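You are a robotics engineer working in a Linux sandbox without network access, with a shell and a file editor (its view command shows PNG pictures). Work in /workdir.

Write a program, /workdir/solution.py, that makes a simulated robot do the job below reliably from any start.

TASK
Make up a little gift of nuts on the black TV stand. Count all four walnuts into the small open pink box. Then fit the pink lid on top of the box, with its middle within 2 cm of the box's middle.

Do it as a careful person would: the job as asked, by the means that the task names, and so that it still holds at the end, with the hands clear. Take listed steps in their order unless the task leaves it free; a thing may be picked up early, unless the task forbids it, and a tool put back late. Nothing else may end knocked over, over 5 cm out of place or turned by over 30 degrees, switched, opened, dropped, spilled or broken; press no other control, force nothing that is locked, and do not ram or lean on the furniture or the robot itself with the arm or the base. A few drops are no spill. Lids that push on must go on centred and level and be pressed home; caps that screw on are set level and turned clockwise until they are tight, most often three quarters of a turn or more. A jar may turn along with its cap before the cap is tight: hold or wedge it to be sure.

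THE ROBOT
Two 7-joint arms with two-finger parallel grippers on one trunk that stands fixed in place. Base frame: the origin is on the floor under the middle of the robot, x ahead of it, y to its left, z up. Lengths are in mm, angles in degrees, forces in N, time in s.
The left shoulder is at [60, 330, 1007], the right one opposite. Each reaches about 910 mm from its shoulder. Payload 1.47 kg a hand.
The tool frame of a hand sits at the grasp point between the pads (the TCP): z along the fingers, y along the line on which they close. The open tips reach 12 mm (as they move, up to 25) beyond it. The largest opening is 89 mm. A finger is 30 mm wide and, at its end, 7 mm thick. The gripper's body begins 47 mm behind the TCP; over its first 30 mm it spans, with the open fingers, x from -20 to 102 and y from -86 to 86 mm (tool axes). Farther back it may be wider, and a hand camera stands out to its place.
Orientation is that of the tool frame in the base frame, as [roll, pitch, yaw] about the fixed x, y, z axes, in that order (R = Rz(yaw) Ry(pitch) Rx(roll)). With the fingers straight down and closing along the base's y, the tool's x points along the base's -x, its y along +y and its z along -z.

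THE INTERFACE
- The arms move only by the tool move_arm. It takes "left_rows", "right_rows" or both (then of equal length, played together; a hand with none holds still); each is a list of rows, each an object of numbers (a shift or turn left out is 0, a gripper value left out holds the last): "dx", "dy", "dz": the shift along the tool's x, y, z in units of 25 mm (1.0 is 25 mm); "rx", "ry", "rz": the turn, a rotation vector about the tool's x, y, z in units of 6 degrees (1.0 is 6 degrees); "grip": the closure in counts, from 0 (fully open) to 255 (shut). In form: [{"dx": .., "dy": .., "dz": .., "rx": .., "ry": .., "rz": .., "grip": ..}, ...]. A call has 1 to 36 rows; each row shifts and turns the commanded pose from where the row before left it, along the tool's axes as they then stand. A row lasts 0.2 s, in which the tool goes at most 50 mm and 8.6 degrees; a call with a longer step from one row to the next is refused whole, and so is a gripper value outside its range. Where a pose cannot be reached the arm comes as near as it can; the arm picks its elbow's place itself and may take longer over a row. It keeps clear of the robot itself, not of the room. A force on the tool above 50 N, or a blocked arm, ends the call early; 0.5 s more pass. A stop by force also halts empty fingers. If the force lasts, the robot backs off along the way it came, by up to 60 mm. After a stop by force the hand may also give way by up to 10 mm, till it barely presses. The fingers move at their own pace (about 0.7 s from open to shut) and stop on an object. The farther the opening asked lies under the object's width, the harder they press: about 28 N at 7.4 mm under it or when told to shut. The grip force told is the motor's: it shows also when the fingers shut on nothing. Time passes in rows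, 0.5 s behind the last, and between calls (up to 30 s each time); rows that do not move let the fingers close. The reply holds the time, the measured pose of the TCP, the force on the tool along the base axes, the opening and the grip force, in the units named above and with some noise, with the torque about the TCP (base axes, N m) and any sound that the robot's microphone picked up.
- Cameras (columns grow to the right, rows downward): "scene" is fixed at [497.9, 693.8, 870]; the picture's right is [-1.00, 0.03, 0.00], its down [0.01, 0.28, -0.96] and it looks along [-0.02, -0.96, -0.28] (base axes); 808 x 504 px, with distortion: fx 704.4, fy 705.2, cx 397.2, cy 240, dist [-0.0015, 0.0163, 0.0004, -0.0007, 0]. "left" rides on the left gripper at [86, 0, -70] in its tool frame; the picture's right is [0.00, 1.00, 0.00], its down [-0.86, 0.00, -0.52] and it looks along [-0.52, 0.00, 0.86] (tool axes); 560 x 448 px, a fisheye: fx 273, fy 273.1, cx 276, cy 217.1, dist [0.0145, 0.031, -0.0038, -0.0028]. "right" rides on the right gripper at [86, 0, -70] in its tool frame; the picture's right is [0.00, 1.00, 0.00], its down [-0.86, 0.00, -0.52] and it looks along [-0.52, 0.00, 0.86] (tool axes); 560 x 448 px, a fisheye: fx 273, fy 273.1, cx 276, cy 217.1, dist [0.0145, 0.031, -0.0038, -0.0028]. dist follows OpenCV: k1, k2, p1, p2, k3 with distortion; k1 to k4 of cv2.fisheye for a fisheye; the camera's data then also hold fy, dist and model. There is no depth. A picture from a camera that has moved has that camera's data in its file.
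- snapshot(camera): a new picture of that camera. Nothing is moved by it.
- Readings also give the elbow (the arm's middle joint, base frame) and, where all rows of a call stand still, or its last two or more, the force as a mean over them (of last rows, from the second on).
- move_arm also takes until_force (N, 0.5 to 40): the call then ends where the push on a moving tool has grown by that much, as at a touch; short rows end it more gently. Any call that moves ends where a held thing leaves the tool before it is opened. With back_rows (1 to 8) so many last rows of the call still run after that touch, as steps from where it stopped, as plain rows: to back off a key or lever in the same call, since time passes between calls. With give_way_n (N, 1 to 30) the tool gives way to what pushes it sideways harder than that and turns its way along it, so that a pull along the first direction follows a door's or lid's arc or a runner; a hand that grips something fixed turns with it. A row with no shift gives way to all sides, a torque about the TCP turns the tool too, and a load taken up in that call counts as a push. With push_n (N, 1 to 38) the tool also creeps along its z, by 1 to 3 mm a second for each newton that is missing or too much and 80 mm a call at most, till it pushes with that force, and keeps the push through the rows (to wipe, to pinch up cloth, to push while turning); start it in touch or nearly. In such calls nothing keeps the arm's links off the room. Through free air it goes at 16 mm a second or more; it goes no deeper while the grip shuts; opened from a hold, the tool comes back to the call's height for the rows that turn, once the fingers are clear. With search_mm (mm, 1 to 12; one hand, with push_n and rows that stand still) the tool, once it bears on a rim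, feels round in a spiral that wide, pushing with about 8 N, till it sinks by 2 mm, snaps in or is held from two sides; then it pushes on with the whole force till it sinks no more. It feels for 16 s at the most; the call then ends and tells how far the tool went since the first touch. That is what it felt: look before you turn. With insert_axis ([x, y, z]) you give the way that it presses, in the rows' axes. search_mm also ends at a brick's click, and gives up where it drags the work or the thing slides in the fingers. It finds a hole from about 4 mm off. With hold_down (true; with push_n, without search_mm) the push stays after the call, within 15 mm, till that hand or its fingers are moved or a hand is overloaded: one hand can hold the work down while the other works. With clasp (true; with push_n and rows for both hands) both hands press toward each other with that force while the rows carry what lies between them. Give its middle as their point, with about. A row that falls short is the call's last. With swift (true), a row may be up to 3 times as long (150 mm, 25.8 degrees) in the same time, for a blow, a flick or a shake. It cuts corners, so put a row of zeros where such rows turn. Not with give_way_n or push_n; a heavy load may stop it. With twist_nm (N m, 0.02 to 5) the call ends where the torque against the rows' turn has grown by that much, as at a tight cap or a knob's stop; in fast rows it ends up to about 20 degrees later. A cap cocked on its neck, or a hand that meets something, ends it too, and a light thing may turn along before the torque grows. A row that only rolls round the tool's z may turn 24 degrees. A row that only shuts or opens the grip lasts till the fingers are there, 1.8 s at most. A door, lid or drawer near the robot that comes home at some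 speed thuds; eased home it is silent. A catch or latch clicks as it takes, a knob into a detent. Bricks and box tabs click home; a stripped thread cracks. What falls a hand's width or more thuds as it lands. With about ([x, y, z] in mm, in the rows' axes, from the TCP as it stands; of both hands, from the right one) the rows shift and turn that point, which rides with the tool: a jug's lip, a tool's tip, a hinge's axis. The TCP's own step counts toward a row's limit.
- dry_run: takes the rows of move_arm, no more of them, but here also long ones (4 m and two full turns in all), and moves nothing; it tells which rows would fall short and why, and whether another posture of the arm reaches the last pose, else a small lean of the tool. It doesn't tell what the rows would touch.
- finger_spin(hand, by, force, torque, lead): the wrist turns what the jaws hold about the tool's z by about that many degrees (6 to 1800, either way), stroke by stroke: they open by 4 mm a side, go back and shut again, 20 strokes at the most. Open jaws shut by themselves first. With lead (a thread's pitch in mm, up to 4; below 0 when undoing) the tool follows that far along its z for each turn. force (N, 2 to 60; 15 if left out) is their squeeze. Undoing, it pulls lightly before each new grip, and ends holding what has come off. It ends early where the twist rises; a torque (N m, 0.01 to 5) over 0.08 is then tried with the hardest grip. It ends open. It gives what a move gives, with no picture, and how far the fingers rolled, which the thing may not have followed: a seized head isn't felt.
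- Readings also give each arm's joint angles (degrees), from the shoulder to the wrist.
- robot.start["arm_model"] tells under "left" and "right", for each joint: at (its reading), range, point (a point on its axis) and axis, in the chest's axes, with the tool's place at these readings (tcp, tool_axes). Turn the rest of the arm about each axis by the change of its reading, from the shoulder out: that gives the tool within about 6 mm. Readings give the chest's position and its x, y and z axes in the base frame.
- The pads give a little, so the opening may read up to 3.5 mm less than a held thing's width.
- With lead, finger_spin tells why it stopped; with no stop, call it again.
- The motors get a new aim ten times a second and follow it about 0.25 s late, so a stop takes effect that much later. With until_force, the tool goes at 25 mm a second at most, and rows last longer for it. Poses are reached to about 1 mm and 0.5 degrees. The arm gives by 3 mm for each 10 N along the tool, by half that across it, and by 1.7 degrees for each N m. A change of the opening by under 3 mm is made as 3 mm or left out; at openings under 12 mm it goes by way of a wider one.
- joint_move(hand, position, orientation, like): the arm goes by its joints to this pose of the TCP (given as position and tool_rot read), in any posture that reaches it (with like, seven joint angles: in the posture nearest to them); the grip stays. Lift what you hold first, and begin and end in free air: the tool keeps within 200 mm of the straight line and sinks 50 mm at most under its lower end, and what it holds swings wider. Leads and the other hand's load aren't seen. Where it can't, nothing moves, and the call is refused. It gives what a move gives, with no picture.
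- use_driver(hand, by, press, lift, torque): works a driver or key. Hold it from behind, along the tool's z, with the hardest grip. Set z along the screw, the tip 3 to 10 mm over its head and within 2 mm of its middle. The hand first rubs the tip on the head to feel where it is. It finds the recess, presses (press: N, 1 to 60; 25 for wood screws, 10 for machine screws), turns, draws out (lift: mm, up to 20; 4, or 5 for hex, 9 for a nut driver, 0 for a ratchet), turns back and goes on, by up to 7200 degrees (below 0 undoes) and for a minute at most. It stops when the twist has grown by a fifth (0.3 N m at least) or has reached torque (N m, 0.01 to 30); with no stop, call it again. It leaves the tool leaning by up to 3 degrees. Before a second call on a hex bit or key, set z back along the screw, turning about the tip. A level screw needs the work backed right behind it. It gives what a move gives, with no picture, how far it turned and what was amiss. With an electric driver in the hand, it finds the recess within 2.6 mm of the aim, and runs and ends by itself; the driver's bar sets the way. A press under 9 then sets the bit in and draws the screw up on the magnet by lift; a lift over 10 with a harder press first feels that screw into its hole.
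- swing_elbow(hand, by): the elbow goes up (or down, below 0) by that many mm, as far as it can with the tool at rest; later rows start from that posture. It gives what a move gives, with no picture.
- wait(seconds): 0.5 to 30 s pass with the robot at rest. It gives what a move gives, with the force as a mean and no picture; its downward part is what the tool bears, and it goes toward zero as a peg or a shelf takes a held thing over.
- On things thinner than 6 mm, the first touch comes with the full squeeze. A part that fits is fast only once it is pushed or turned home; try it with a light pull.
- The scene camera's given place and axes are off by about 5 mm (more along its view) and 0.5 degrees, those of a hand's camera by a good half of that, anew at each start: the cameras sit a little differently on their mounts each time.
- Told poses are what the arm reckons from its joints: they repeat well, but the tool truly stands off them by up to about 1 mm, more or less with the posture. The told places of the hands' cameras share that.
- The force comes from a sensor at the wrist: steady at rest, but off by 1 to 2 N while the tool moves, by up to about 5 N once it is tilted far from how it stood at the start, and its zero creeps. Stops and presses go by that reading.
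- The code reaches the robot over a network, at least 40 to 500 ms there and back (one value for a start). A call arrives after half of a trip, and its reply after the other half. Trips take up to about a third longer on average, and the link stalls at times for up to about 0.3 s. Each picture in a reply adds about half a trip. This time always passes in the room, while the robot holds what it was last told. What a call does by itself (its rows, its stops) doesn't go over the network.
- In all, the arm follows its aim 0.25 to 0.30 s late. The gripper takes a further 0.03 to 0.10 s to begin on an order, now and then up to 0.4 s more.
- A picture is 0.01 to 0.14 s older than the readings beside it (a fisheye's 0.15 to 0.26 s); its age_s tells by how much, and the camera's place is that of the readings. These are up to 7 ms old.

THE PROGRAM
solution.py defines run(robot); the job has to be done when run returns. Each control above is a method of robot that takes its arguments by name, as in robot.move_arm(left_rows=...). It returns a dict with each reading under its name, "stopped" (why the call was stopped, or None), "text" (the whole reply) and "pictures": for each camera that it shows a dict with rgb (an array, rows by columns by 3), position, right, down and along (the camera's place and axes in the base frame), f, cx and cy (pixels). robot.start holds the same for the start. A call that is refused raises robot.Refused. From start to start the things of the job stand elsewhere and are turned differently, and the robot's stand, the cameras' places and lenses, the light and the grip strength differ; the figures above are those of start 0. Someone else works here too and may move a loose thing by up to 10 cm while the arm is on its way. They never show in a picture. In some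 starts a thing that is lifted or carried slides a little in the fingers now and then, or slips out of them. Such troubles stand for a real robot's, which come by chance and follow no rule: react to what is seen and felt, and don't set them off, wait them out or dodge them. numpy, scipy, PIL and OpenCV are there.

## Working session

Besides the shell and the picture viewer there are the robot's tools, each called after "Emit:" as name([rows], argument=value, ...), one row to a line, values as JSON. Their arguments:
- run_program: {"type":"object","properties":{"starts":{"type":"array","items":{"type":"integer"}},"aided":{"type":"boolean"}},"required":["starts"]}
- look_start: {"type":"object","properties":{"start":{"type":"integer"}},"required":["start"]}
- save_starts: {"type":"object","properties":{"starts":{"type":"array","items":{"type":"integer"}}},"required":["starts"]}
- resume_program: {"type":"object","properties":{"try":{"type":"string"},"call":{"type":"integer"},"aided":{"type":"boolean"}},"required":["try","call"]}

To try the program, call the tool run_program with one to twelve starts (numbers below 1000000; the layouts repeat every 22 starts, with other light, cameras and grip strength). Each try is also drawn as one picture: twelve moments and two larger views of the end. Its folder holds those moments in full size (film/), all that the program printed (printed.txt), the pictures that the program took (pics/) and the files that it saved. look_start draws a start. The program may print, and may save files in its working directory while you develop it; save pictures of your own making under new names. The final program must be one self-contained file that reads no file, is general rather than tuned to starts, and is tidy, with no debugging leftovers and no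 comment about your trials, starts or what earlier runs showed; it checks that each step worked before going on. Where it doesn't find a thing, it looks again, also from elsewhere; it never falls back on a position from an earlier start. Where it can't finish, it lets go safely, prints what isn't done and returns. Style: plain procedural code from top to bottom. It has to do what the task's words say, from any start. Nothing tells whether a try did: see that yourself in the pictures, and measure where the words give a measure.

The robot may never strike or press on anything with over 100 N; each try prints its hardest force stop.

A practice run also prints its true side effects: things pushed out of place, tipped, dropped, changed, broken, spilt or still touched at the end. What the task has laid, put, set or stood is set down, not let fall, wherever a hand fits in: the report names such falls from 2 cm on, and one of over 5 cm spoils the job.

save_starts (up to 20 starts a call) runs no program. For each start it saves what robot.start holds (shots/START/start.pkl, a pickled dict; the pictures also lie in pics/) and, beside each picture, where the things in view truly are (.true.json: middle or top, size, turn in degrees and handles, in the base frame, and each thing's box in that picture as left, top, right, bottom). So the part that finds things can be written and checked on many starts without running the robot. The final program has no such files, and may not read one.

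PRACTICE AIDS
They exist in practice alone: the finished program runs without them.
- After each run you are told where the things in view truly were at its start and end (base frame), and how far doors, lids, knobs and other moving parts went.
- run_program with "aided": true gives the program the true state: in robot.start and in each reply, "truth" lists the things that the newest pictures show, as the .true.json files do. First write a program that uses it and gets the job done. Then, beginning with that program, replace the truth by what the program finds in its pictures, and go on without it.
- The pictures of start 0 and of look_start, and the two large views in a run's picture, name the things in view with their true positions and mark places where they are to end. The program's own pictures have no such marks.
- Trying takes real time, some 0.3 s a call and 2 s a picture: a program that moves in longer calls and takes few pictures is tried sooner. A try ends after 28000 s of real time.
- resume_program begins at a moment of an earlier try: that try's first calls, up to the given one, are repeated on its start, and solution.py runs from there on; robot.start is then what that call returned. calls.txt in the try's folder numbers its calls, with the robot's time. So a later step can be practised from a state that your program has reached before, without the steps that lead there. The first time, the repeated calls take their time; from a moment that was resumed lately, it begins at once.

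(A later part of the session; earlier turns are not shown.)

```bash
cd /workdir && cat src/b_geometry.py src/c_plan.py | tail -c +29001; cat src/d_vision.py src/e_things.py
```

```text
ance of where it first stood."""
    x, y, yaw = combinations(np.arange(-30, 31, 10), np.arange(-30, 31, 10), (-22, -11, 0, 11, 22))
    targets = shifted(world["box_home"] @ pose(yaw=yaw), np.stack([x, y, 0 * x], 1))
    change = apart(targets, world["box"]) + np.abs(wrap(heading(targets) - heading(world["box"]), 180))
    keep = (np.hypot(x, y) < 33) & (change > 8) & free_slides("box", BOX, targets)
    if not keep.any():
        return None
    options = []
    for lay in lay_plans(targets[keep], (0.5 * np.hypot(x, y) + 0.4 * np.abs(yaw))[keep])[:4]:
        slide = best_of(plan_box_slide, lay["box"])
        release = best_of(plan_nut_release, lay["box"], NUT_SEAT, NUT_WIDTH, BOX_SPOTS[0])
        if slide is not None and (release is not None or world["boxed"] >= NUT_COUNT):
            options.append(dict(slide, target=lay["box"], cost=lay["cost"] + 0.3 * slide["cost"]))
    return min(options, key=lambda option: option["cost"], default=None)


def plan_better_lid_place(uses):
    """A slide of the lid to where it can be taken in the hold that one of its planned uses needs."""
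    x, y, yaw = combinations(np.arange(-150, 151, 25), np.arange(-150, 151, 25), np.arange(-90, 90, 15))
    targets = shifted(world["lid"] @ pose(yaw=yaw), np.stack([x, y, 0 * x], 1))
    keep = free_slides("lid", LID, targets)
    targets, costs = targets[keep], (0.25 * np.hypot(x, y) + 0.2 * np.abs(yaw))[keep]
    takes = []
    for use in uses[:5]:
        take = plan_lid_take(use["hand"], use["hold"], both_ways(targets), np.repeat(costs, 2))
        if take is not None:
            takes.append((take["cost"] + use["cost"], take["index"] // 2))
    for _, index in sorted(takes):
        slide = best_of(plan_gripped_slide, targets[index]) or best_of(plan_fingertip_slide, targets[index])
        if slide is not None:
            return slide
    return None


# ---------------------------------------------------------------- cameras

def make_view(name, picture):
    """A picture with its camera, its colour maps and a mask of what the robot itself does not hide."""
    frame = np.eye(4)
    axes = np.array([picture["right"], picture["down"], picture["along"]], float)
    frame[:3, :3] = Rotation.from_matrix(axes.T).as_matrix()
    frame[:3, 3] = picture["position"]
    rgb = cv2.GaussianBlur(np.asarray(picture["rgb"], np.float32), (0, 0), 0.7)
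    some = rgb[::3, ::3].reshape(-1, 3)
    grey = some[(some.max(1) < 245) & (some.max(1) > 60) & (some.min(1) > 0.72 * some.max(1))]
    rgb /= np.median(grey / grey.mean(1, keepdims=True), 0)
    red, green, blue = np.moveaxis(rgb, -1, 0)
    view = {"name": name, "frame": frame, "rgb": rgb, "fisheye": picture["model"] == "fisheye",
            "focal": np.array([picture["f"], picture["fy"]], float), "dist": np.array(picture["dist"], float),
            "centre": np.array([picture["cx"], picture["cy"]], float)}
    view["tool"] = tool_now(name) if name in HANDS else None
    hue = (green - blue) / np.maximum(red - np.minimum(green, blue), 1)
    pink = (red > 1.35 * green + 6) & (red > 1.15 * blue) & (hue < 0.06)
    brightest = np.percentile((red - green)[pink], 90) if pink.any() else 0
    view["pink"] = pink & (red - green > max(22, 0.33 * brightest))
    view["brown"] = (red > 1.42 * blue + 4) & (hue > 0.25) & (hue < 0.72)
    view["tan"] = view["brown"] & (red > 24)
    view["purple"] = (blue > 1.45 * green + 6) & (red > 1.12 * green) & (blue > red)
    view["free"] = free_mask(view)
    return view


def camera_frame(view, mount=None):
    if view["name"] not in HANDS:
        return view["frame"]
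    return view["frame"] @ pose(*(world[view["name"]]["mount"] if mount is None else mount))


def project(view, points, mount=None):
    """Pixels of points (..., 3); points behind the camera land outside the picture."""
    frame = camera_frame(view, mount)
    local = (np.asarray(points, float) - frame[:3, 3]) @ frame[:3, :3]
    k = view["dist"]
    if view["fisheye"]:
        off = norm(local[..., :2]) + 1e-9
        angle = np.minimum(np.arctan2(off, local[..., 2]), 1.6)
        flat = local[..., :2] * (angle * np.polyval([k[3], k[2], k[1], k[0], 1], angle ** 2) / off)[..., None]
    else:
        flat = np.clip(local[..., :2] / np.maximum(local[..., 2:], 1e-3), -1.2, 1.2)
        squared = (flat ** 2).sum(-1, keepdims=True)
        tangent = np.array([k[3], k[2]])
        flat = (flat * (np.polyval([k[4], k[1], k[0], 1], squared) + 2 * (flat @ tangent)[..., None])
                + tangent * squared)
    return view["centre"] + view["focal"] * flat


def sight_lines(view, pixels):
    """Unit directions of the rays through pixels (n, 2)."""
    pixels = np.asarray(pixels, float).reshape(-1, 1, 2)
    matrix = np.diag([*view["focal"], 1.0])
    matrix[:2, 2] = view["centre"]
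    undistort = cv2.fisheye.undistortPoints if view["fisheye"] else cv2.undistortPoints
    flat = undistort(pixels, matrix, view["dist"][:4 if view["fisheye"] else 5]).reshape(-1, 2)
    rays = np.column_stack([flat, np.ones(len(flat))]) @ camera_frame(view)[:3, :3].T
    return rays / norm(rays)[:, None]


def at_height(eye, ray, height):
    return eye + ray * (height - eye[2]) / min(ray[2], -1e-3)


def sample(image, pixels):
    """The image's values at pixels (..., 2), zero outside it."""
    flat = np.reshape(pixels, (-1, 2)).astype(np.float32)
    grid = np.vstack([flat, np.zeros((1024 - len(flat) % 1024, 2), np.float32)]).reshape(-1, 1024, 2)
    values = cv2.remap(np.asarray(image, np.float32), grid, None, cv2.INTER_LINEAR)
    return values.reshape(-1, *image.shape[2:])[:len(flat)].reshape(np.shape(pixels)[:-1] + image.shape[2:])


def free_mask(view):
    free = np.ones(view["rgb"].shape[:2], np.uint8)
    if view["fisheye"]:
        rows, columns = np.indices(free.shape)
        free[np.hypot(columns - view["centre"][0], rows - view["centre"][1]) > 1.05 * view["focal"][0]] = 0
    eye = camera_frame(view)[:3, 3]
    ring = np.linspace(0, 2 * np.pi, 12, endpoint=False)[:, None]
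    for hand in HANDS:
        links, tool, _, _ = forward(hand, joints_now(hand)[None])
        balls = hand_balls(gap_now(hand), world[hand]["load"])
        centres = np.vstack([arm_balls(hand, links)[0], apply(tool[0], balls[:, :3])])
        for centre, radius in zip(centres, np.concatenate([ARM_BALLS[:, 4], balls[:, 3]]) + 4):
            way = centre - eye
            if norm(way) > 1.2 * radius and way @ view["frame"][:3, 2] > 0:
                across = np.linalg.svd(way[None])[2][1:] * radius / np.sqrt(1 - (radius / norm(way)) ** 2)
                outline = project(view, centre + np.cos(ring) * across[0] + np.sin(ring) * across[1])
                cv2.fillPoly(free, [outline.astype(np.int32)], 0)
    return free


# ---------------------------------------------------------------- finding the furniture

def match_outline(views, height, outline, headings, middle, span, step):
    """Where a level outline best follows the pictures' edges. Returns its pose and a score."""
    half = int(norm(outline).max() / step) + 3
    reach_px = int(span / step)
    ticks = np.arange(-half - reach_px, half + reach_px + 1) * step
    x, y = np.meshgrid(middle[0] + ticks, middle[1] + ticks)
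    plane = np.stack([x, y, 0 * x + height], -1)
    edges = np.zeros(x.shape + (2,), np.float32)
    for view in views:
        pixels = project(view, plane)
        light = cv2.GaussianBlur(np.log(sample(view["rgb"], pixels).max(-1) + 12), (0, 0), 1.1)
        slope = cv2.Sobel(light, cv2.CV_32F, 1, 0) + 1j * cv2.Sobel(light, cv2.CV_32F, 0, 1)
        line = slope ** 2 / (np.abs(slope) + 1e-6) / (np.abs(slope) + 0.4)
        free = cv2.erode((sample(view["free"], pixels) > 0.99).astype(np.uint8), np.ones((7, 7)))
        edges += np.dstack([line.real, line.imag]) * free[..., None]
    best = (-np.inf, None)
    for angle in headings:
        corners = outline @ pose(yaw=angle)[:2, :2].T / step + half
        pattern = np.zeros((2 * half + 1, 2 * half + 1, 2), np.float32)
        for first, second in zip(corners, np.roll(corners, -1, 0)):
            across = 2 * np.arctan2(*(second - first)[::-1]) + np.pi
            ends = [tuple(np.round(16 * corner).astype(int).tolist()) for corner in (first, second)]
            cv2.line(pattern, *ends, (np.cos(across), np.sin(across)), 1, cv2.LINE_8, 4)
        scores = cv2.matchTemplate(edges, pattern, cv2.TM_CCORR) / (pattern ** 2).sum()
        _, score, _, (i, j) = cv2.minMaxLoc(scores)
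        if score > best[0]:
            best = (score, pose(middle[0] + (i - reach_px) * step, middle[1] + (j - reach_px) * step, 0, angle))
    return best[1], best[0]


def refine_stand(views, rough):
    """The search is wide, since the shelves below have the top's outline and may mislead a coarse match."""
    turns, middle = heading(rough) + np.arange(-12, 12.1, 0.4), apply(rough, [STAND_MIDDLE])[0]
    frame, score = match_outline(views, TOP, STAND_OUTLINE - STAND_MIDDLE[:2], turns, middle, 70, 2.0)
    return frame @ pose(*-STAND_MIDDLE), score


def find_stand(views):
    frame, _ = match_outline(views, TOP, STAND_OUTLINE - STAND_MIDDLE[:2], np.arange(-90, 90, 2.0), (600, 0), 600, 7.0)
    return refine_stand(views, frame @ pose(*-STAND_MIDDLE))


def find_bowl(views):
    turn = np.linspace(0, 2 * np.pi, 48, endpoint=False)
    circle = (BOWL_RADIUS - 2) * np.stack([np.cos(turn), np.sin(turn)], 1)
    frame, _ = match_outline(views, BOWL_RIM, circle, [0], apply(world["stand"], [STAND_MIDDLE])[0], 380, 4.0)
    frame, score = match_outline(views, BOWL_RIM, circle, [0], frame[:2, 3], 12, 2.0)
    return frame[:3, 3], score


def find_ball(views):
    """The paperweight, or None if no picture shows it."""
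    found = []
    for view in views:
        count, _, stats, middles = cv2.connectedComponentsWithStats(view["purple"].astype(np.uint8))
        for i in np.flatnonzero(stats[1:count, cv2.CC_STAT_AREA] > 80) + 1:
            eye = camera_frame(view)[:3, 3]
            point = at_height(eye, sight_lines(view, middles[i])[0], TOP + 31)
            whole = np.pi * (BALL_RADIUS * view["focal"][0] / norm(point - eye)) ** 2
            if inside_stand(point) > 0:
                found.append((min(stats[i, cv2.CC_STAT_AREA] / whole, 0.9) / norm(point - eye), point))
    return max(found, key=lambda item: item[0])[1] if found else None


# ---------------------------------------------------------------- finding box, lid and walnuts

def block_edges(size, count):
    """Points along a block's edges, with each edge's direction and the normals of its two faces."""
    points, along, first, second = [], [], [], []
    for axis in range(3):
        for one, two in zip(*combinations((-1, 1), (-1, 1))):
            way, face, other = np.roll(np.eye(3), -axis, 0) * [[1], [one], [two]]
            for share in np.linspace(-0.42, 0.42, max(2, round(count * size[axis] / 80))):
                points.append((way * share + (face + other) / 2) * size + (0, 0, size[2] / 2))
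                along.append(way)
                first.append(face)
                second.append(other)
    return np.array(points), np.array(along), np.array(first), np.array(second)


def rim_edges(count):
    """The inner edges of the box's rim, in the form of block_edges."""
    points, along, first, second = block_edges(BOX - (2 * WALL, 2 * WALL, 0), count)
    top = points[:, 2] > BOX[2] - 1
    inward = -(first + second)[top] * (1, 1, 0)
    return points[top], along[top], 0 * inward + (0, 0, 1), inward


def hits_block(frames, size, eye, points):
    """Whether the rays from the eye through points (m, 3), given in each block's frame, meet the block."""
    eye = apply(inverse(frames), [eye])
    way = points - eye + 1e-9
    low = (np.array([-0.5, -0.5, 0]) * size - eye) / way
    high = (np.array([0.5, 0.5, 1]) * size - eye) / way
    return np.minimum(low, high).max(-1) < np.maximum(low, high).min(-1)


def without_block(view, frame, size):
    """The view with a block's silhouette masked out."""
    if frame is None:
        return view
    pixels = project(view, apply(frame @ pose(z=-3), block_edges(size + 6, 12)[0]))
    return dict(view, free=cv2.fillConvexPoly(view["free"].copy(), cv2.convexHull(pixels.astype(np.int32)), 0))


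def silhouette_scores(views, frames, size):
    """How well blocks at the given poses explain the pink in the pictures, and how much of them is in view."""
    points, _, first, second = block_edges(size, 4)
    x, y = combinations((-0.25, 0.25), (-0.25, 0.25))
    inner = np.vstack([points - 3 * (first + second), np.stack([x, y, 0 * x + 1], 1) * size])
    outer = points + 5 * (first + second)
    score, seen = np.zeros(len(frames)), np.zeros(len(frames))
    for view in views:
        eye = camera_frame(view)[:3, 3]
        vote = np.dstack([(2 * view["pink"] - 1) * view["free"], view["free"]])
        beside = ~hits_block(frames, size + (4, 4, 2), eye, outer)
        lit = np.ones((len(frames), len(inner)), bool)
        if size is BOX:
            lit &= ~hits_block(shifted(frames, (0, 0, BOX[2])), BOX * (0.9, 0.9, 0.01), eye, inner - (0, 0, BOX[2]))
            lit |= np.abs(inner[:, 2] - BOX[2] + 3) < 1
        within, around = ((sample(vote, project(view, apply(frames, spots))) * used[..., None]).sum(1)
                          / np.maximum(used.sum(1), 1)[:, None] for spots, used in ((inner, lit), (outer, beside)))
        score += (within[:, 0] - around[:, 0]) / 2
        seen += (within[:, 1] + around[:, 1]) / 2
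    return score, seen


def search_block(views, size, height):
    """Search the whole stand for the box or lid. Returns its rough pose, or None, and a score."""
    x, y = combinations(np.arange(0, 370, 8), np.arange(-412, 413, 8))
    spots = apply(world["stand"], np.stack([x, y, 0 * x + height], 1))
    ring = apply(pose(yaw=np.arange(0, 360, 30)), [(34, 0, size[2] - 3)])[:, 0]
    votes = sum(sample(view["pink"] * view["free"], project(view, spots[:, None] + ring)).mean(1) for view in views)
    spots = spots[(votes > max(0.2, 0.6 * votes.max())) & (inside_stand(spots) > 10)]
    if not len(spots):
        return None, 0.0
    frames = pose(*spots.T[:, :, None], np.arange(0, 180, 15)).reshape(-1, 4, 4)
    scores, _ = silhouette_scores(views, frames, size)
    frames = frames[np.argsort(-scores)[:12]]
    for step in (4, 2):
        x, y, yaw = combinations((-step, 0, step), (-step, 0, step), (-1.2 * step, 0, 1.2 * step))
        frames = (frames[:, None] @ pose(x, y, 0, yaw)).reshape(-1, 4, 4)
        scores, seen = silhouette_scores(views, frames, size)
        frames = frames[np.argsort(-scores)[:6]]
    best = np.argmax(scores)
    return (frames[0], scores[best]) if scores[best] > max(0.25, 0.4 * seen[best]) else (None, 0.0)


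def search_box_and_lid(views):
    """Both are the same pink, so each is sought first in turn and the better pair is kept."""
    pairs = []
    for sizes in ((BOX, LID), (LID, BOX)):
        first, first_score = search_block(views, sizes[0], TOP)
        second, second_score = search_block([without_block(view, first, sizes[0]) for view in views], sizes[1], TOP)
        pairs.append((first_score + second_score, (first, second) if sizes[0] is BOX else (second, first)))
    return max(pairs, key=lambda pair: pair[0])[1]


def trace_outline(view, frame, size, span, mount):
    """Find the block's outline near where it is expected.

    Returns points of the block, the pixels found for them, the normals there, whether each was found,
    and the number of the edge that each belongs to (-1 where it need not show).
    """
    edges = zip(block_edges(size, 22), rim_edges(22)) if size is BOX else zip(block_edges(size, 22))
    points, along, first, second = map(np.vstack, edges)
    to_eye = apply(inverse(frame), [camera_frame(view, mount)[:3, 3]]) - points
    outline = ((first * to_eye).sum(1) > 0) != ((second * to_eye).sum(1) > 0)
    points, along, outward, to_eye = points[outline], along[outline], (first + second)[outline], to_eye[outline]
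    pixels, ahead, outside = (project(view, apply(frame, points + step), mount) for step in (0, along, outward))
    normals = (ahead - pixels)[:, ::-1] * (1, -1)
    normals *= (np.sign((normals * (outside - pixels)).sum(1)) / (norm(normals) + 1e-9))[:, None]
    steps = np.arange(-span - 2, span + 2.1, 0.5)
    lines = pixels[:, None] + normals[:, None] * steps[:, None]
    shown = sample(view["free"], lines).min(1) > 0.5
    chroma = sample(view["rgb"][..., 0] - view["rgb"][..., 1], lines)
    drop = chroma[:, :-6] - chroma[:, 6:]
    rows, peak = np.arange(len(points)), drop[:, 1:-1].argmax(1) + 1
    before, top, after = (drop[rows, peak + k] for k in (-1, 0, 1))
    offset = steps[peak + 3] + 0.25 * np.clip((after - before) / (2 * top - before - after + 1e-6), -1, 1)
    found = pixels + normals * offset[:, None]
    good = (shown & (top > 0.3 * chroma[rows, peak]) & (top > 10) & (top >= np.maximum(before, after))
            & (sample(view["pink"], found - 2 * normals) > 0.3))
    inner = (outward * points)[:, :2].sum(1) < 0
    if size is BOX:  # label and reflection may hide the lower edges; the inner rim stands out only from above
        shown &= (points[:, 2] > size[2] - 1) & (~inner | (to_eye[:, 2] > 0.7 * norm(to_eye[:, :2])))
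    return points, found, normals, good, np.where(shown, (outward + 1) @ (1, 3, 9) + 27 * inner, -1)


def fit_block(views, frame, size, freedom, mount_freedom=1e-3):
    """Refine a block's pose on its outline in one hand's pictures.

    freedom gives how far it may be off in x, y, z, yaw, pitch and roll. Returns the pose, the camera's mount
    correction, the doubt that remains about the block's place, and the shares of the whole outline and of its
    worst edge that agree with the pictures.
    """
    mount = world[views[0]["name"]]["mount"]
    spread = np.concatenate([freedom, mount_freedom * np.array([3.0, 3.0, 3.0, 0.35, 0.35, 0.35])])
    guess = np.zeros(12)

    def misses(values, traces):
        change = values * spread
        moved = frame @ pose(*change[:6])
        return [((project(view, apply(moved, points), mount + change[6:]) - found) * normals).sum(1) * good
                for view, (points, found, normals, good, _) in zip(views, traces)]

    def costs(values, traces, scale):
        return np.concatenate([scale * np.arcsinh(np.concatenate(misses(values, traces)) / scale), values])

    for span in (14, 8, 4, 3):
        change = guess * spread
        traces = [trace_outline(view, frame @ pose(*change[:6]), size, span, mount + change[6:]) for view in views]
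        result = least_squares(costs, guess, args=(traces, span / 6), max_nfev=15)
        guess = result.x
    agreeing = [(good & (np.abs(miss) < 1.5))[edges == edge]
                for miss, (_, _, _, good, edges) in zip(misses(guess, traces), traces) for edge in set(edges) - {-1}]
    doubt = np.sqrt(np.diag(np.linalg.inv(result.jac.T @ result.jac)))[:3] * spread[:3]
    return {"pose": frame @ pose(*(guess * spread)[:6]), "mount": mount + (guess * spread)[6:], "doubt": doubt.max(),
            "share": sum(map(np.sum, agreeing)) / max(sum(map(len, agreeing)), 25),
            "worst": min((edge.mean() for edge in agreeing if len(edge) > 6), default=0)}


def shows_hollow(view, lid):
    """Whether the lid lies upside down: then the light drops sharply just inside its edges."""
    points, _, first, second = block_edges(LID, 10)
    top = points[:, 2] > LID[2] - 1
    lines = points[top, None] - ((first + second)[top] * (1, 1, 0))[:, None] * np.arange(1, 12.1, 0.5)[:, None]
    pixels = project(view, apply(lid, lines))
    light = np.log(sample(view["rgb"][..., 0], pixels) + 8)
    drops = (np.maximum.accumulate(light, 1) - light).max(1) * (sample(view["free"], pixels).min(1) > 0.5)
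    return bool(np.percentile(drops, 70) > 0.17)


def nut_rays(view):
    """Rays to the walnuts that a picture shows on the stand, each with how much of a whole walnut it shows."""
    eye = camera_frame(view)[:3, 3]
    edge = np.vstack([np.linspace(a, b, 30) for a, b in zip(STAND_OUTLINE, np.roll(STAND_OUTLINE, -1, 0))])
    edge = apply(world["stand"], np.column_stack([edge, np.full(len(edge), TOP)]))
    region = cv2.fillPoly(np.zeros_like(view["free"]), [project(view, edge).astype(np.int32)], 1)
    mask = cv2.morphologyEx((view["tan"] * region).astype(np.uint8), cv2.MORPH_CLOSE, np.ones((3, 3)))
    depth = cv2.distanceTransform(mask, cv2.DIST_L2, 5)
    pixels = np.stack([columns, rows], 1)
    discs = []
    ring = apply(pose(yaw=np.arange(0, 360, 10)), [(1.8, 0, 0)])[:, 0, :2]
    while depth.max() > 3 and len(discs) < 12:
        _, inner, _, middle = cv2.minMaxLoc(depth)
        point = at_height(eye, sight_lines(view, middle)[0], NUT_LEVELS[0])
        radius = view["focal"][0] * 16 / norm(point - eye)
        around = sample(view["tan"], middle + radius * ring)
        floor = around.mean() > 0.45 and (around * (1 - sample(region, middle + radius * ring))).mean() > 0.15
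        if 0.5 * radius < inner < 1.6 * radius and not floor:
            discs.append((middle, radius))
        cv2.circle(depth, middle, int(max(1.45 * min(radius, 1.3 * inner), inner) + 1), 0, -1)
    found = []
    for middle, radius in discs:
        distance = norm(pixels - middle)
        nearest = np.min([norm(pixels - other) for other, _ in discs], 0)
        own = pixels[(distance < 1.5 * radius) & (distance <= nearest)]
        found.append((sight_lines(view, own.mean(0))[0], len(own) / (np.pi * radius ** 2)))
    return found


def nut_share(view, seat):
    """How much of the place between the fingertips shows a walnut's colour."""
    x, y = combinations(np.linspace(-8, 8, 7), np.linspace(-8, 8, 7))
    points = apply(view["tool"], [seat]) + np.stack([x, y], 1) @ view["frame"][:3, :2].T
    return sample(view["brown"], project(view, points)).mean()


def through_opening(eye, ray):
    if world["box"] is None:
        return False
    local = apply(inverse(world["box"]), [at_height(eye, ray, RIM)])[0]
    return bool((np.abs(local[:2]) < BOX[:2] / 2).all())
```

```bash
cd /workdir && cat src/f_motion.py src/g_watch.py; cat dev.py | head -80
```

```text
# ---------------------------------------------------------------- moving

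def note(reply):
    world["reading"].update(reply)
    return reply


def joints_now(hand):
    return np.array(world["reading"][hand + "_joint angles"], float)


def gap_now(hand):
    return float(world["reading"][hand + "_finger_gap"])


def tool_now(hand):
    return pose(*world["reading"][hand + "_position"], *world["reading"][hand + "_tool_rot"][::-1])


def bearing(hand):
    return world["reading"][hand + "_wrist_force"][2]


def set_gap(robot, hand, gap):
    """Drive the fingers toward an opening (0 grips) and return the one they reach."""
    counts = 255 if gap == 0 else int(np.clip(round((89.4 - gap) / 0.3535), 0, 255))
    note(robot.move_arm(**{hand + "_rows": [{"grip": counts}]}))
    return gap_now(hand)


def check_load(hand):
    if world[hand]["load"] is not None and gap_now(hand) < 0.65 * world[hand]["width"]:
        world[hand]["load"] = None
        world["slips"].append(tool_now(hand))
        raise Trouble("a thing slipped out of the fingers")


def move(robot, hand, poses, step=20.0, **options):
    """Move the tool straight through the poses, by so many mm a row. Returns whether it was stopped."""
    rows, here = [], tool_now(hand)
    for goal in poses:
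        turn = Rotation.from_matrix(here[:3, :3].T @ goal[:3, :3]).as_rotvec(degrees=True)
        way = goal[:3, 3] - here[:3, 3]
        count = int(max(norm(way) / step, norm(turn) / min(5, step))) + 1
        for i in range(count):
            axes = here[:3, :3] @ Rotation.from_rotvec(turn * i / count, degrees=True).as_matrix()
            values = np.concatenate([way @ axes / 25, turn / 6]) / count
            rows.append(dict(zip(("dx", "dy", "dz", "rx", "ry", "rz"), values.tolist())))
        here = goal
    for first in range(0, len(rows), 36):
        stopped = note(robot.move_arm(**{hand + "_rows": rows[first:first + 36]}, **options))["stopped"]
        check_load(hand)
        if stopped:
            return True
    return False


def push_down(robot, hand, force, depth):
    """Press straight down with a force, sinking by the depth at most, and ease off again.

    The arm yields sideways under load, so every step also steers back to the spot. Returns whether the tool bore on
    something.
    """
    start, idle = tool_now(hand)[:3, 3], bearing(hand)
    ordered = np.zeros(3)
    for _ in range(24):
        missing, gone = force - (bearing(hand) - idle), tool_now(hand)[:3, 3] - start
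        if missing < 1 or gone[2] < -depth:
            break
        step = np.append(-gone[:2], -np.clip(0.5 * missing, 1.5, 5))
        ordered += step
        if move(robot, hand, [shifted(tool_now(hand), step)], 2.5):
            return True
    move(robot, hand, [shifted(tool_now(hand), tool_now(hand)[:3, 3] - start - ordered)], 4)
    return missing < force / 2


def withdraw(robot, hand, poses):
    """Go back along a stroke, from wherever on it the tool has come to."""
    height = tool_now(hand)[2, 3]
    move(robot, hand, [frame for frame in poses[:0:-1] if frame[2, 3] > height + 8] + [poses[0]], 15)


def judge_routes(hand, routes, solids, steps):
    """Costs of routes (n, k, 7) through joint space, and the room at each step along them."""
    path = routes[:, :-1, None] + np.diff(routes, axis=1)[:, :, None] * np.arange(steps)[:, None] / steps
    path = np.concatenate([path.reshape(len(routes), -1, 7), routes[:, -1:]], 1)
    links, tools, _, _ = forward(hand, path.reshape(-1, 7))
    load = world[hand]["load"]
    tips = apply(tools, [(0, 0, 25)])[:, 0]
    room = np.minimum(clearance(arm_balls(hand, links), ARM_BALLS[:, 4], solids),
                      hand_clearance(hand, tools, hand_balls(gap_now(hand), load), solids))
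    weight = 1 + 0.012 * np.maximum(30 - room, 0) ** 2 + 0.006 * np.maximum(RIM + 20 - tips[:, 2], 0) ** 2
    if load is not None:
        weight += (np.maximum(60 - inside_stand(tips), 0) + np.maximum(tips[:, 2] - (RIM + 25), 0)) / 25
        weight += 3 * (norm(tips[:, :2] - world["bowl"][:2]) < BOWL_RADIUS) * (tips[:, 2] > BOWL_RIM)
    weight, room = weight.reshape(len(routes), -1), room.reshape(len(routes), -1)
    length = norm(np.diff(tips.reshape(len(routes), -1, 3), axis=1)) + norm(np.diff(path, axis=1))
    return (length * (weight[:, 1:] + weight[:, :-1]) / 2).sum(1), room


def seed_routes(hand, line, spread):
    """The straight line in joint space, and routes that bow back or up from it, all along or right at its ends."""
    tools = forward(hand, line)[1]
    tools[:, :3, 3] = np.linspace(tools[0, :3, 3], tools[-1, :3, 3], len(line))
    back, up, kind = combinations((0, 50, 120, 220), (-40, 0, 50, 120, 200), range(4))
    bulge = np.stack([-back, rng.normal(0, 2 * spread, len(back)) * (kind > 1), up], 1) @ world["stand"][:3, :3].T
    stops = np.where((kind % 2 == 0)[:, None], (1, 2, 3), (0, 2, 4))
    goals = shifted(tools[stops], bulge[:, None] * np.array([0.8, 1, 0.8])[:, None])
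    seeds = line[stops] + rng.normal(0, 1.5 * spread, (len(back), 1, 7)) * (kind > 1)[:, None, None]
    routes = np.tile(line, (len(back) + 1, 1, 1))
    routes[1:, 1:-1] = reach(hand, goals.reshape(-1, 4, 4), seeds.reshape(-1, 7), 6)[0].reshape(-1, 3, 7)
    return routes


def roomy(room, wanted):
    """Whether routes keep the room wanted, except close to ends that are tighter than that themselves."""
    ramp = np.linspace(-3, 100, room.shape[1])
    return (room > np.minimum(np.minimum(room[:, :1] + ramp, room[:, -1:] + ramp[::-1]), wanted)).all(1)


def plan_route(hand, goal, solids):
    """The postures to pass on the way to a goal posture, the goal last."""
    line = np.linspace(joints_now(hand), goal, 5)
    room = judge_routes(hand, line[None], solids, 12)[1]
    tips = forward(hand, line)[1][:, :3, 3]
    bow = norm(tips - np.linspace(tips[0], tips[-1], 5)).max()
    high = world[hand]["load"] is None and tips[:, 2].min() > RIM + 20
    if bow < 12 and roomy(room, np.clip(room[0, [0, -1]].min() - 1, 8, 28)) or high and bow < 60 and room.min() > 28:
        return line[-1:]
    for spread in (8, 16, 30):
        routes = seed_routes(hand, line, spread)
        for noise in spread * np.array([1, 0.7, 0.5, 0.35, 0.25, 0]):
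            routes = routes[np.argsort(judge_routes(hand, routes, solids, 5 + spread // 4)[0])[:5]]
            if noise:
                varied = np.repeat(routes, 12, 0)
                varied[:, 1:-1] += noise * (rng.normal(size=(60, 1, 7)) * rng.random((60, 3, 1))
                                            + 0.3 * rng.normal(size=(60, 3, 7))) * (0.5, 0.5, 1, 0.7, 1, 1, 1)
                varied[:, 1:-1] = varied[:, 1:-1].clip(JOINT_LOW, JOINT_HIGH)
                routes = np.concatenate([routes, varied])
        cost, room = judge_routes(hand, routes, solids, 24)
        cost[~roomy(room, 8)] = np.inf
        if np.isfinite(cost.min()):
            return routes[np.argmin(cost), 1:]
    raise Trouble("there is no free way for the %s arm" % hand)


def short_legs(hand, first, last, solids):
    """Cut a leg so short that it keeps its room, whether the robot goes by its joints or leads the tool straight."""
    tools = forward(hand, np.linspace(first, last, 9))[1]
    ends = Rotation.from_matrix(tools[[0, -1], :3, :3]).as_euler("ZYX", degrees=True)
    angles = np.linspace(ends[0], ends[0] + wrap(ends[1] - ends[0]), 9)
    straight = pose(*np.linspace(tools[0, :3, 3], tools[-1, :3, 3], 9).T, *angles.T)
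    outline = hand_balls(gap_now(hand), world[hand]["load"])[:, :3]
    stray = norm(apply(straight, outline) - apply(tools, outline)).max(1)
    room = judge_routes(hand, np.array([[first, last]]), solids, 8)[1][0]
    if (stray < np.maximum(0.4 * room, 4)).all() or np.abs(last - first).max() < 12:
        return [last]
    middle = (first + last) / 2
    return short_legs(hand, first, middle, solids) + short_legs(hand, middle, last, solids)


def go_by_joints(robot, hand, joints, frame=None, splits=2):
    """One leg of a route; a leg that the robot refuses is taken in halves."""
    goal = forward(hand, joints[None])[1][0] if frame is None else frame
    try:
        reply = note(robot.joint_move(hand=hand, position=goal[:3, 3].tolist(), like=joints.tolist(),
                                      orientation=Rotation.from_matrix(goal[:3, :3]).as_euler("xyz", True).tolist()))
    except robot.Refused as refusal:
        if not splits:
            raise Trouble("the %s arm cannot go there: %s" % (hand, refusal))
        go_by_joints(robot, hand, (joints + joints_now(hand)) / 2, None, splits - 1)
        go_by_joints(robot, hand, joints, frame, splits - 1)
        return
    check_load(hand)
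    if reply["stopped"]:
        world["caution"] = min(world["caution"] + 3, 9)
        raise Trouble("the %s arm was stopped on its way: %s" % (hand, reply["stopped"]))


def travel(robot, plan):
    hand = plan["hand"]
    solids = furniture() + loose_things() + other_arm(hand)
    route = [joints_now(hand), *plan_route(hand, plan["joints"], solids)]
    legs = [joints for first, last in zip(route, route[1:]) for joints in short_legs(hand, first, last, solids)]
    world[hand]["parked"] = False
    for joints in legs[:-1]:
        go_by_joints(robot, hand, joints)
    go_by_joints(robot, hand, legs[-1], plan["poses"][0])


def park(robot, hand):
    if not world[hand]["parked"]:
        travel(robot, world[hand]["park"])
        world[hand]["parked"] = True
        set_gap(robot, hand, OPEN)


def approach(robot, plan, purpose):
    """Clear the other arm away and bring a hand to the beginning of its planned stroke."""
    if plan is None:
        raise Trouble("no hand can get there to " + purpose)
    park(robot, HANDS[plan["hand"] == "left"])
    travel(robot, plan)
# ---------------------------------------------------------------- keeping track

def look(robot, hand):
    """A picture from a hand's camera, once the arm has come to rest."""
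    note(robot.wait(seconds=0.5))
    check_load(hand)
    return make_view(hand, note(robot.snapshot(camera=hand))["pictures"][hand])


def look_from(robot, plan):
    """Go to a viewpoint and take a picture, with empty fingers opened out of the way."""
    approach(robot, plan, "have a look")
    if world[plan["hand"]]["load"] is None and gap_now(plan["hand"]) < 80:
        set_gap(robot, plan["hand"], OPEN)
    return look(robot, plan["hand"])


def look_at(robot, hand, target, earlier=(), distance=230.0):
    return look_from(robot, plan_look(hand, target, distance, earlier))


def in_sight(view, point, things):
    """Whether the picture would show something at that point."""
    eye = camera_frame(view)[:3, 3]
    line = np.linspace(point, eye, 24)[2:]
    around = project(view, point + 10 * np.vstack([np.eye(3), -np.eye(3)]))
    return sample(view["free"], around).min() > 0.5 and clearance(line, 0, furniture() + things) > 8


def measure(view, name, guesses):
    """The pose of the box or lid on the top that the picture bears out best, starting from some guesses; or None."""
    size, calibrated = BOX if name == "box" else LID, world[view["name"]]["calibrated"]
    fits = [fit_block([view], guess, size, FLAT, 1e-3 if calibrated else 1.0) for guess in guesses]
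    most_doubt = 1 if calibrated else 6
    fits = [fit for fit in fits if fit["share"] > 0.62 and fit["worst"] > 0.25 and fit["doubt"] < most_doubt]
    return max(fits, key=lambda fit: fit["share"])["pose"] if fits else None


def track(view, name):
    """Find the box or lid in a picture, where it was or else anywhere on the top. Returns whether it is seen."""
    size, other, other_size = (BOX, "lid", LID) if name == "box" else (LID, "box", BOX)
    before = world[name]
    if name == "lid" and before is not None and on_box(before):
        fit = fit_block([view], before, LID, FLAT)
        if fit["share"] > 0.45 and fit["doubt"] < 2:
            world["lid"] = fit["pose"]
            return True
    view = without_block(view, world[other], other_size)
    frame = None if before is None else measure(view, name, [before])
    if frame is None or before is not None and apart(frame, before) > 8:
        rough, score = search_block([view], size, TOP)
        frame = measure(view, name, rough @ pose(yaw=np.array([0, 90]))) if score > 0.45 else None
    if frame is None:
        return False
    if before is not None and abs(wrap(heading(frame) - heading(before))) > 90:
        frame = frame @ pose(yaw=180)
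    moved = before is None or apart(frame, before) > 20
    way = apply(inverse(view["frame"]) @ frame, [(0, 0, size[2])])[0]
    if moved or norm(way) < 340 and norm(way[:2]) < 0.7 * way[2]:
        world[name] = frame
    if name == "box" and (world["box_home"] is None or not world["views"] and apart(frame, world["box_home"]) < 20):
        world["box_home"] = frame
    return True


def line_up(robot, plan, name, purpose):
    """Go to the beginning of a stroke and see that the box or lid is still there.

    Returns the small shift and turn that fit the stroke to it, or None if it has been moved.
    """
    approach(robot, plan, purpose)
    hand, planned = plan["hand"], world[name]
    if not track(look(robot, hand), name):
        if not track(look_at(robot, hand, planned[:3, 3], distance=300), name):
            world[name] = None
            raise Trouble("the %s is not where it was" % name)
        if correction(planned, world[name]) is not None:
            approach(robot, plan, purpose)
    return correction(planned, world[name])


def correction(before, after):
    """The motion from a thing's planned pose to its measured one; None if they lie far apart."""
    turn = wrap(heading(after) - heading(before), 180)
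    if norm(after[:3, 3] - before[:3, 3]) > 6 or abs(turn) > 4:
        return None
    return shifted(before @ pose(yaw=turn), after[:3, 3] - before[:3, 3]) @ inverse(before)


def locate_nut(nut):
    """Put a walnut where its sight lines meet, at the likelier of its two levels."""
    eyes, rays, errors = (np.array(values) for values in zip(*nut["sights"]))
    across = (np.eye(3) - rays[:, :, None] * rays[:, None]) / errors[:, None, None]
    rows = np.vstack([across.reshape(-1, 3), (0, 0, 1)])
    options = []
    for level in NUT_LEVELS:
        aims = np.append(across @ eyes[:, :, None], level)
        point = np.linalg.lstsq(rows, aims, rcond=None)[0]
        off_tray = 0 if world["tray"] is None else clearance(point[None], 0, [tray_block(RIM)])
        unlikely = np.clip(off_tray if level == NUT_LEVELS[0] else 4 - off_tray, 0, 12)
        options.append((((rows @ point - aims) ** 2).sum() + unlikely, point))
    nut["at"] = min(options, key=lambda option: option[0])[1]


def track_nuts(view):
    """Bring the list of walnuts that lie on the stand up to date with a picture."""
    eye = camera_frame(view)[:3, 3]
    sights = [(ray, fill) for ray, fill in nut_rays(view) if not through_opening(eye, ray)]
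    kept = []

    def add_sight(nut, ray, fill):
        error = 0.005 * norm(at_height(eye, ray, NUT_LEVELS[0]) - eye) + 12 * max(1.05 - fill, 0)
        error += 0 if world[view["name"]]["calibrated"] else 5
        nut["sights"] = [(*sight[:2], np.hypot(sight[2], 0.8)) for sight in nut["sights"]] + [(eye, ray, error)]
        locate_nut(nut)
        kept.append(nut)

    for nut in world["nuts"]:
        misses = [norm(np.cross(nut["at"] - eye, ray)) for ray, _ in sights]
        if min(misses, default=np.inf) < 18:
            ray, fill = sights.pop(int(np.argmin(misses)))
            if min(misses) > 8 and fill > 1.05:
                nut["sights"] = [(*sight[:2], sight[2] + 3) for sight in nut["sights"]]
            add_sight(nut, ray, fill)
        elif not in_sight(view, nut["at"], loose_things([nut])):
            kept.append(nut)
    for ray, fill in sights:
        point = at_height(eye, ray, NUT_LEVELS[0])
        if fill > 0.55 and inside_stand(point) > 10 and all(norm(point - nut["at"]) > 26 for nut in kept):
            add_sight({"sights": [], "tried": []}, ray, fill)
    box = [] if world["box"] is None else [thing_block(world["box"], BOX, 0)]
    world["nuts"] = [nut for nut in kept if clearance(nut["at"][None], 0, box) > 0]


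def track_all(view):
    for name in ("box", "lid"):
        track(view, name)
    track_nuts(view)
    if world["tray"] is None:
        find_tray([view])


def find_furniture(views):
    world["stand"], stand_score = find_stand(views)
    world["bowl"], bowl_score = find_bowl(views)
    return min(stand_score, bowl_score) > 0.3


def first_views(robot):
    """Find the stand and its bowl in the start's pictures, else in new ones with the hands turned on the spot."""
    views = [make_view(hand, robot.start["pictures"][hand]) for hand in HANDS]
    if find_furniture(views):
        return views
    views.append(make_view("scene", robot.start["pictures"]["scene"]))
    turns = [25, -50]
    while not find_furniture(views):
        if not turns:
            raise Trouble("the TV stand and its bowl are not to be seen")
        turn = turns.pop(0)
        for hand in HANDS:
            move(robot, hand, [tool_now(hand) @ pose(yaw=turn)], 2, until_force=4)
            views.append(look(robot, hand))
    return views


def get_bearings(robot):
    """A first picture of the room and of the things on the stand."""
    world.update(reading=dict(robot.start), box=None, lid=None, tray=None, ball=None, nuts=[], slips=[], corners=[],
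                 views=[], caution=0, boxed=0, lid_moves=0, surveyed=False, upturned=False, closed=False)
    for hand in HANDS:
        set_up_arm(hand, robot.start)
    views = first_views(robot)
    world["ball"] = find_ball(views)
    world["box"], world["lid"] = search_box_and_lid(views)
    world["box_home"] = world["box"]
    for view in views[:2]:
        track_nuts(view)
    find_tray(views)
    for hand in HANDS:
        world[hand]["park"] = plan_park(hand)
        if world[hand]["park"] is None:
            raise Trouble("there is no room to park the %s arm" % hand)


def find_tray(views):
    """Find the tablet case: where it was, or else under the walnuts."""
    if world["tray"] is None and not world["nuts"]:
        return
    middle = np.median([nut["at"] for nut in world["nuts"]], 0) if world["tray"] is None else world["tray"][:3, 3]
    outline = np.array([(1, 1), (1, -1), (-1, -1), (-1, 1)]) * TRAY[:2] / 2
    frame, score = match_outline(views, TOP + TRAY[2], outline, np.arange(0, 180, 3), middle, 70, 2.0)
    if score > 0.25 or world["tray"] is None:
        world["tray"] = shifted(frame, (0, 0, TOP))


def calibrate(robot, hand):
    """Find how the hand's camera really sits on its mount, from three unlike views of the box."""
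    views, misses = [], []
    for _ in range(7):
        before = world["box"]
        view = look_at(robot, hand, apply(before, [(0, 0, 50)])[0], views + misses, 200)
        if not track(view, "box"):
            misses.append(view)
            if len(misses) > 1:
                world["box"] = None
                raise Trouble("the box is not where it was")
            continue
        track(view, "lid")
        views = views * int(apart(before, world["box"]) < 14) + [view]
        if len(views) == 3:
            bare = [without_block(view, world["lid"], LID) for view in views]
            fit = fit_block(bare, world["box"], BOX, FLAT, 1.0)
            if fit["share"] > 0.8 and fit["doubt"] < 2:
                world[hand].update(mount=fit["mount"], calibrated=True)
                world.update(box=fit["pose"], views=views)
                return
            views = views[2:]
    raise Trouble("the views of the box do not agree")


def survey(robot, hand):
    """Two close views of the walnuts, which also show just where the stand and the things on it are."""
    views = []
    for _ in range(2):
        if world["nuts"]:
            views.append(look_at(robot, hand, np.mean([nut["at"] for nut in world["nuts"]], 0), views, 290))
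            track_all(views[-1])
    if views:
        stand, stand_score = refine_stand(world["views"] + views, world["stand"])
        bowl, bowl_score = find_bowl(views)
        ball = find_ball(views)
        world["stand"] = stand if stand_score > 0.5 else world["stand"]
        world["bowl"] = bowl if bowl_score > 0.3 else world["bowl"]
        world["ball"] = ball if ball is not None else world["ball"]
        find_tray(views)
        for nut in world["nuts"]:
            locate_nut(nut)
    world["surveyed"] = True


def search(robot, found):
    """Look over the whole top, part by part and from changing sides, until something has been found."""
    views = []
    for x, y in ((130, 60), (150, 260), (110, -130), (280, 60), (120, -290), (280, -150)) * 2:
        plan = best_of(plan_look, apply(world["stand"], [(x, y, TOP)])[0], 300.0, views[-6:])
        if plan is not None:
            views.append(look_from(robot, plan))
            track_all(views[-1])
            if found(views[-1]):
                return True
    return False


# ======== development logging (not part of the final program)
import time as _time, pickle as _pickle, traceback as _tb
_log = open('log.txt', 'w')
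np.set_printoptions(suppress=True, precision=1, linewidth=200)
_depth = [0]
def _p(*a):
    _log.write('%6.1f ' % world.get('reading', {}).get('time_s', 0) + '  ' * _depth[0] + ' '.join(map(str, a)) + '\n'); _log.flush()
def _f(fr):
    if fr is None: return 'None'
    e = Rotation.from_matrix(fr[:3, :3]).as_euler('xyz', degrees=True)
    return '(%.1f %.1f %.1f | y%.1f p%.1f r%.1f)' % (*fr[:3, 3], e[2], e[1], e[0])
def _truth(name):
    return [t for t in world['reading'].get('truth', []) if t['name'] == name]
def _ts(name):
    return ' TRUE ' + ' '.join('%s y%s t%s' % (t['centre'], t['yaw'], t['tilt']) for t in _truth(name)) if _truth(name) else ''
def _wrap(name, before=None, after=None):
    fn = globals()[name]
    def w(*a, **k):
        if before: _p('>', name, before(*a, **k))
        _depth[0] += 1; t0 = _time.process_time()
        try: r = fn(*a, **k)
        except Exception as e:
            _depth[0] -= 1
            if before: _p('!', name, repr(e))
            if not isinstance(e, Trouble) and before: _p(_tb.format_exc())
            raise
        _depth[0] -= 1
        if after:
            s = after(r, *a, **k)
            if s is not None: _p('=', name, s, '[%.1fs]' % (_time.process_time() - t0) if _time.process_time() - t0 > 1 else '')
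        return r
    globals()[name] = w
def _pl(p): return 'None' if p is None else '%s cost %.0f end %s' % (p['hand'], p['cost'], _f(p['poses'][-1]))
def _nuts():
    o = []
    for n in world['nuts']:
        T = [np.array(t['centre']) for t in _truth('walnut')]
        o.append(str(n['at']) + ('d%s' % min((n['at'] - t for t in T), key=norm) if T else ''))
    return ' '.join(o)
for _n in ('calibrate', 'survey', 'box_nut', 'lay_lid', 'park'):
    _wrap(_n, lambda r, h, *a: h if _n else '') if _n != 'park' else None
for _n in ('shift_next_nut', 'slide_box', 'slide_lid', 'put_lid_on', 'close_box', 'search', 'put_down', 'take_lid', 'examine_lid', 'find_lid', 'tip_lid'):
    _wrap(_n, lambda *a: '')
_wrap('push_down', lambda r, h, f, d: '%s %.1f' % (f, d), lambda r, *a: r)
_wrap('press_lid', lambda *a: '', lambda r, *a: r)
_wrap('pick_nut', lambda r, n, p: '%s seat %s %s' % (n['at'], p['seat'], _pl(p)))
_wrap('get_bearings', None, lambda *a: 'stand %s bowl %s ball %s box %s lid %s tray %s nuts %s' % (_f(world['stand']), world['bowl'], world['ball'], _f(world['box']), _f(world['lid']), _f(world['tray']), _nuts()))
_wrap('calibrate', None, lambda r, robot, h: 'mount %s box %s %s' % (np.round(world[h]['mount'], 2).tolist(), _f(world['box']), _ts('bead box')))
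_wrap('survey', None, lambda *a: 'bowl %s %s tray %s %s nuts %s' % (world['bowl'], _ts('pedestal bowl'), _f(world['tray']), _ts('tablet case'), _nuts()))
_wrap('track', None, lambda r, v, n, *a: '%s %s %s%s' % (n, r, _f(world[n]), _ts('bead box' if n == 'box' else 'bead box lid')))
_wrap('track_nuts', None, lambda r, v: _nuts() + ' inbox %d' % sum(through_opening(camera_frame(v)[:3, 3], ray) for ray, _ in nut_rays(v)))
_wrap('measure_hold', None, lambda r, v, h: '%s lid %s %s' % (_f(r), _f(None if r is None else v['tool'] @ r), _ts('bead box lid')))
_wrap('examine_lid', None, lambda r, *a: '%s %s up%d %s box%s' % (r, _f(world['lid']), world['upturned'], _ts('bead box lid'), _ts('bead box')))
_wrap('approach', lambda r, p, why: why + ' ' + _pl(p))
_wrap('plan_route', None, lambda r, h, g, s: '%s legs %d room %.0f' % (h, len(r), judge_routes(h, np.vstack([joints_now(h), r])[None], s, 20)[1].min()))
_wrap('nut_share', None, lambda r, *a: '%.2f' % r)
_wrap('fit_block', None, lambda r, v, f, size, free, *a: ('%d views share %.2f worst %.2f doubt %.2f' % (len(v), r['share'], r['worst'], r['doubt'])) if len(v) > 1 or free is not FLAT else None)
_wrap('set_gap', None, lambda r, robot, h, g: '%.0f -> %.1f' % (g, r))
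_wrap('move', None, lambda r, robot, h, poses, *a, **k: '%s %s want %s at %s F %s gap %.1f %s' % (r, k.get('until_force', ''), poses[-1][:3, 3], _f(tool_now(h)), world['reading'][h + '_wrist_force'], gap_now(h), (world['reading'].get('stopped') or '')[:90]))
_views = []
def _keep(r, robot, h):
    _views.append(_pickle.dumps({k: v for k, v in world.items() if k not in ('reading', 'views')} | {'reading': {k: v for k, v in world['reading'].items() if k != 'pictures'}}))
    _pickle.dump(_views, open('worlds.pkl', 'wb'))
    return '#%d %s' % (len(_views) - 1, _f(r['tool']))
_wrap('look', None, _keep)
_note = note
def note(reply):
    for line in reply.get('text', '').split('\n'):
        if 'leant' in line or 'sound' in line.lower() or 'heard' in line.lower() or 'microphone' in line.lower(): _p('SOUND', line[:200])
    return _note(reply)
_print = print
def print(*a):
    _p('PRINT', *a); _print(*a)
```

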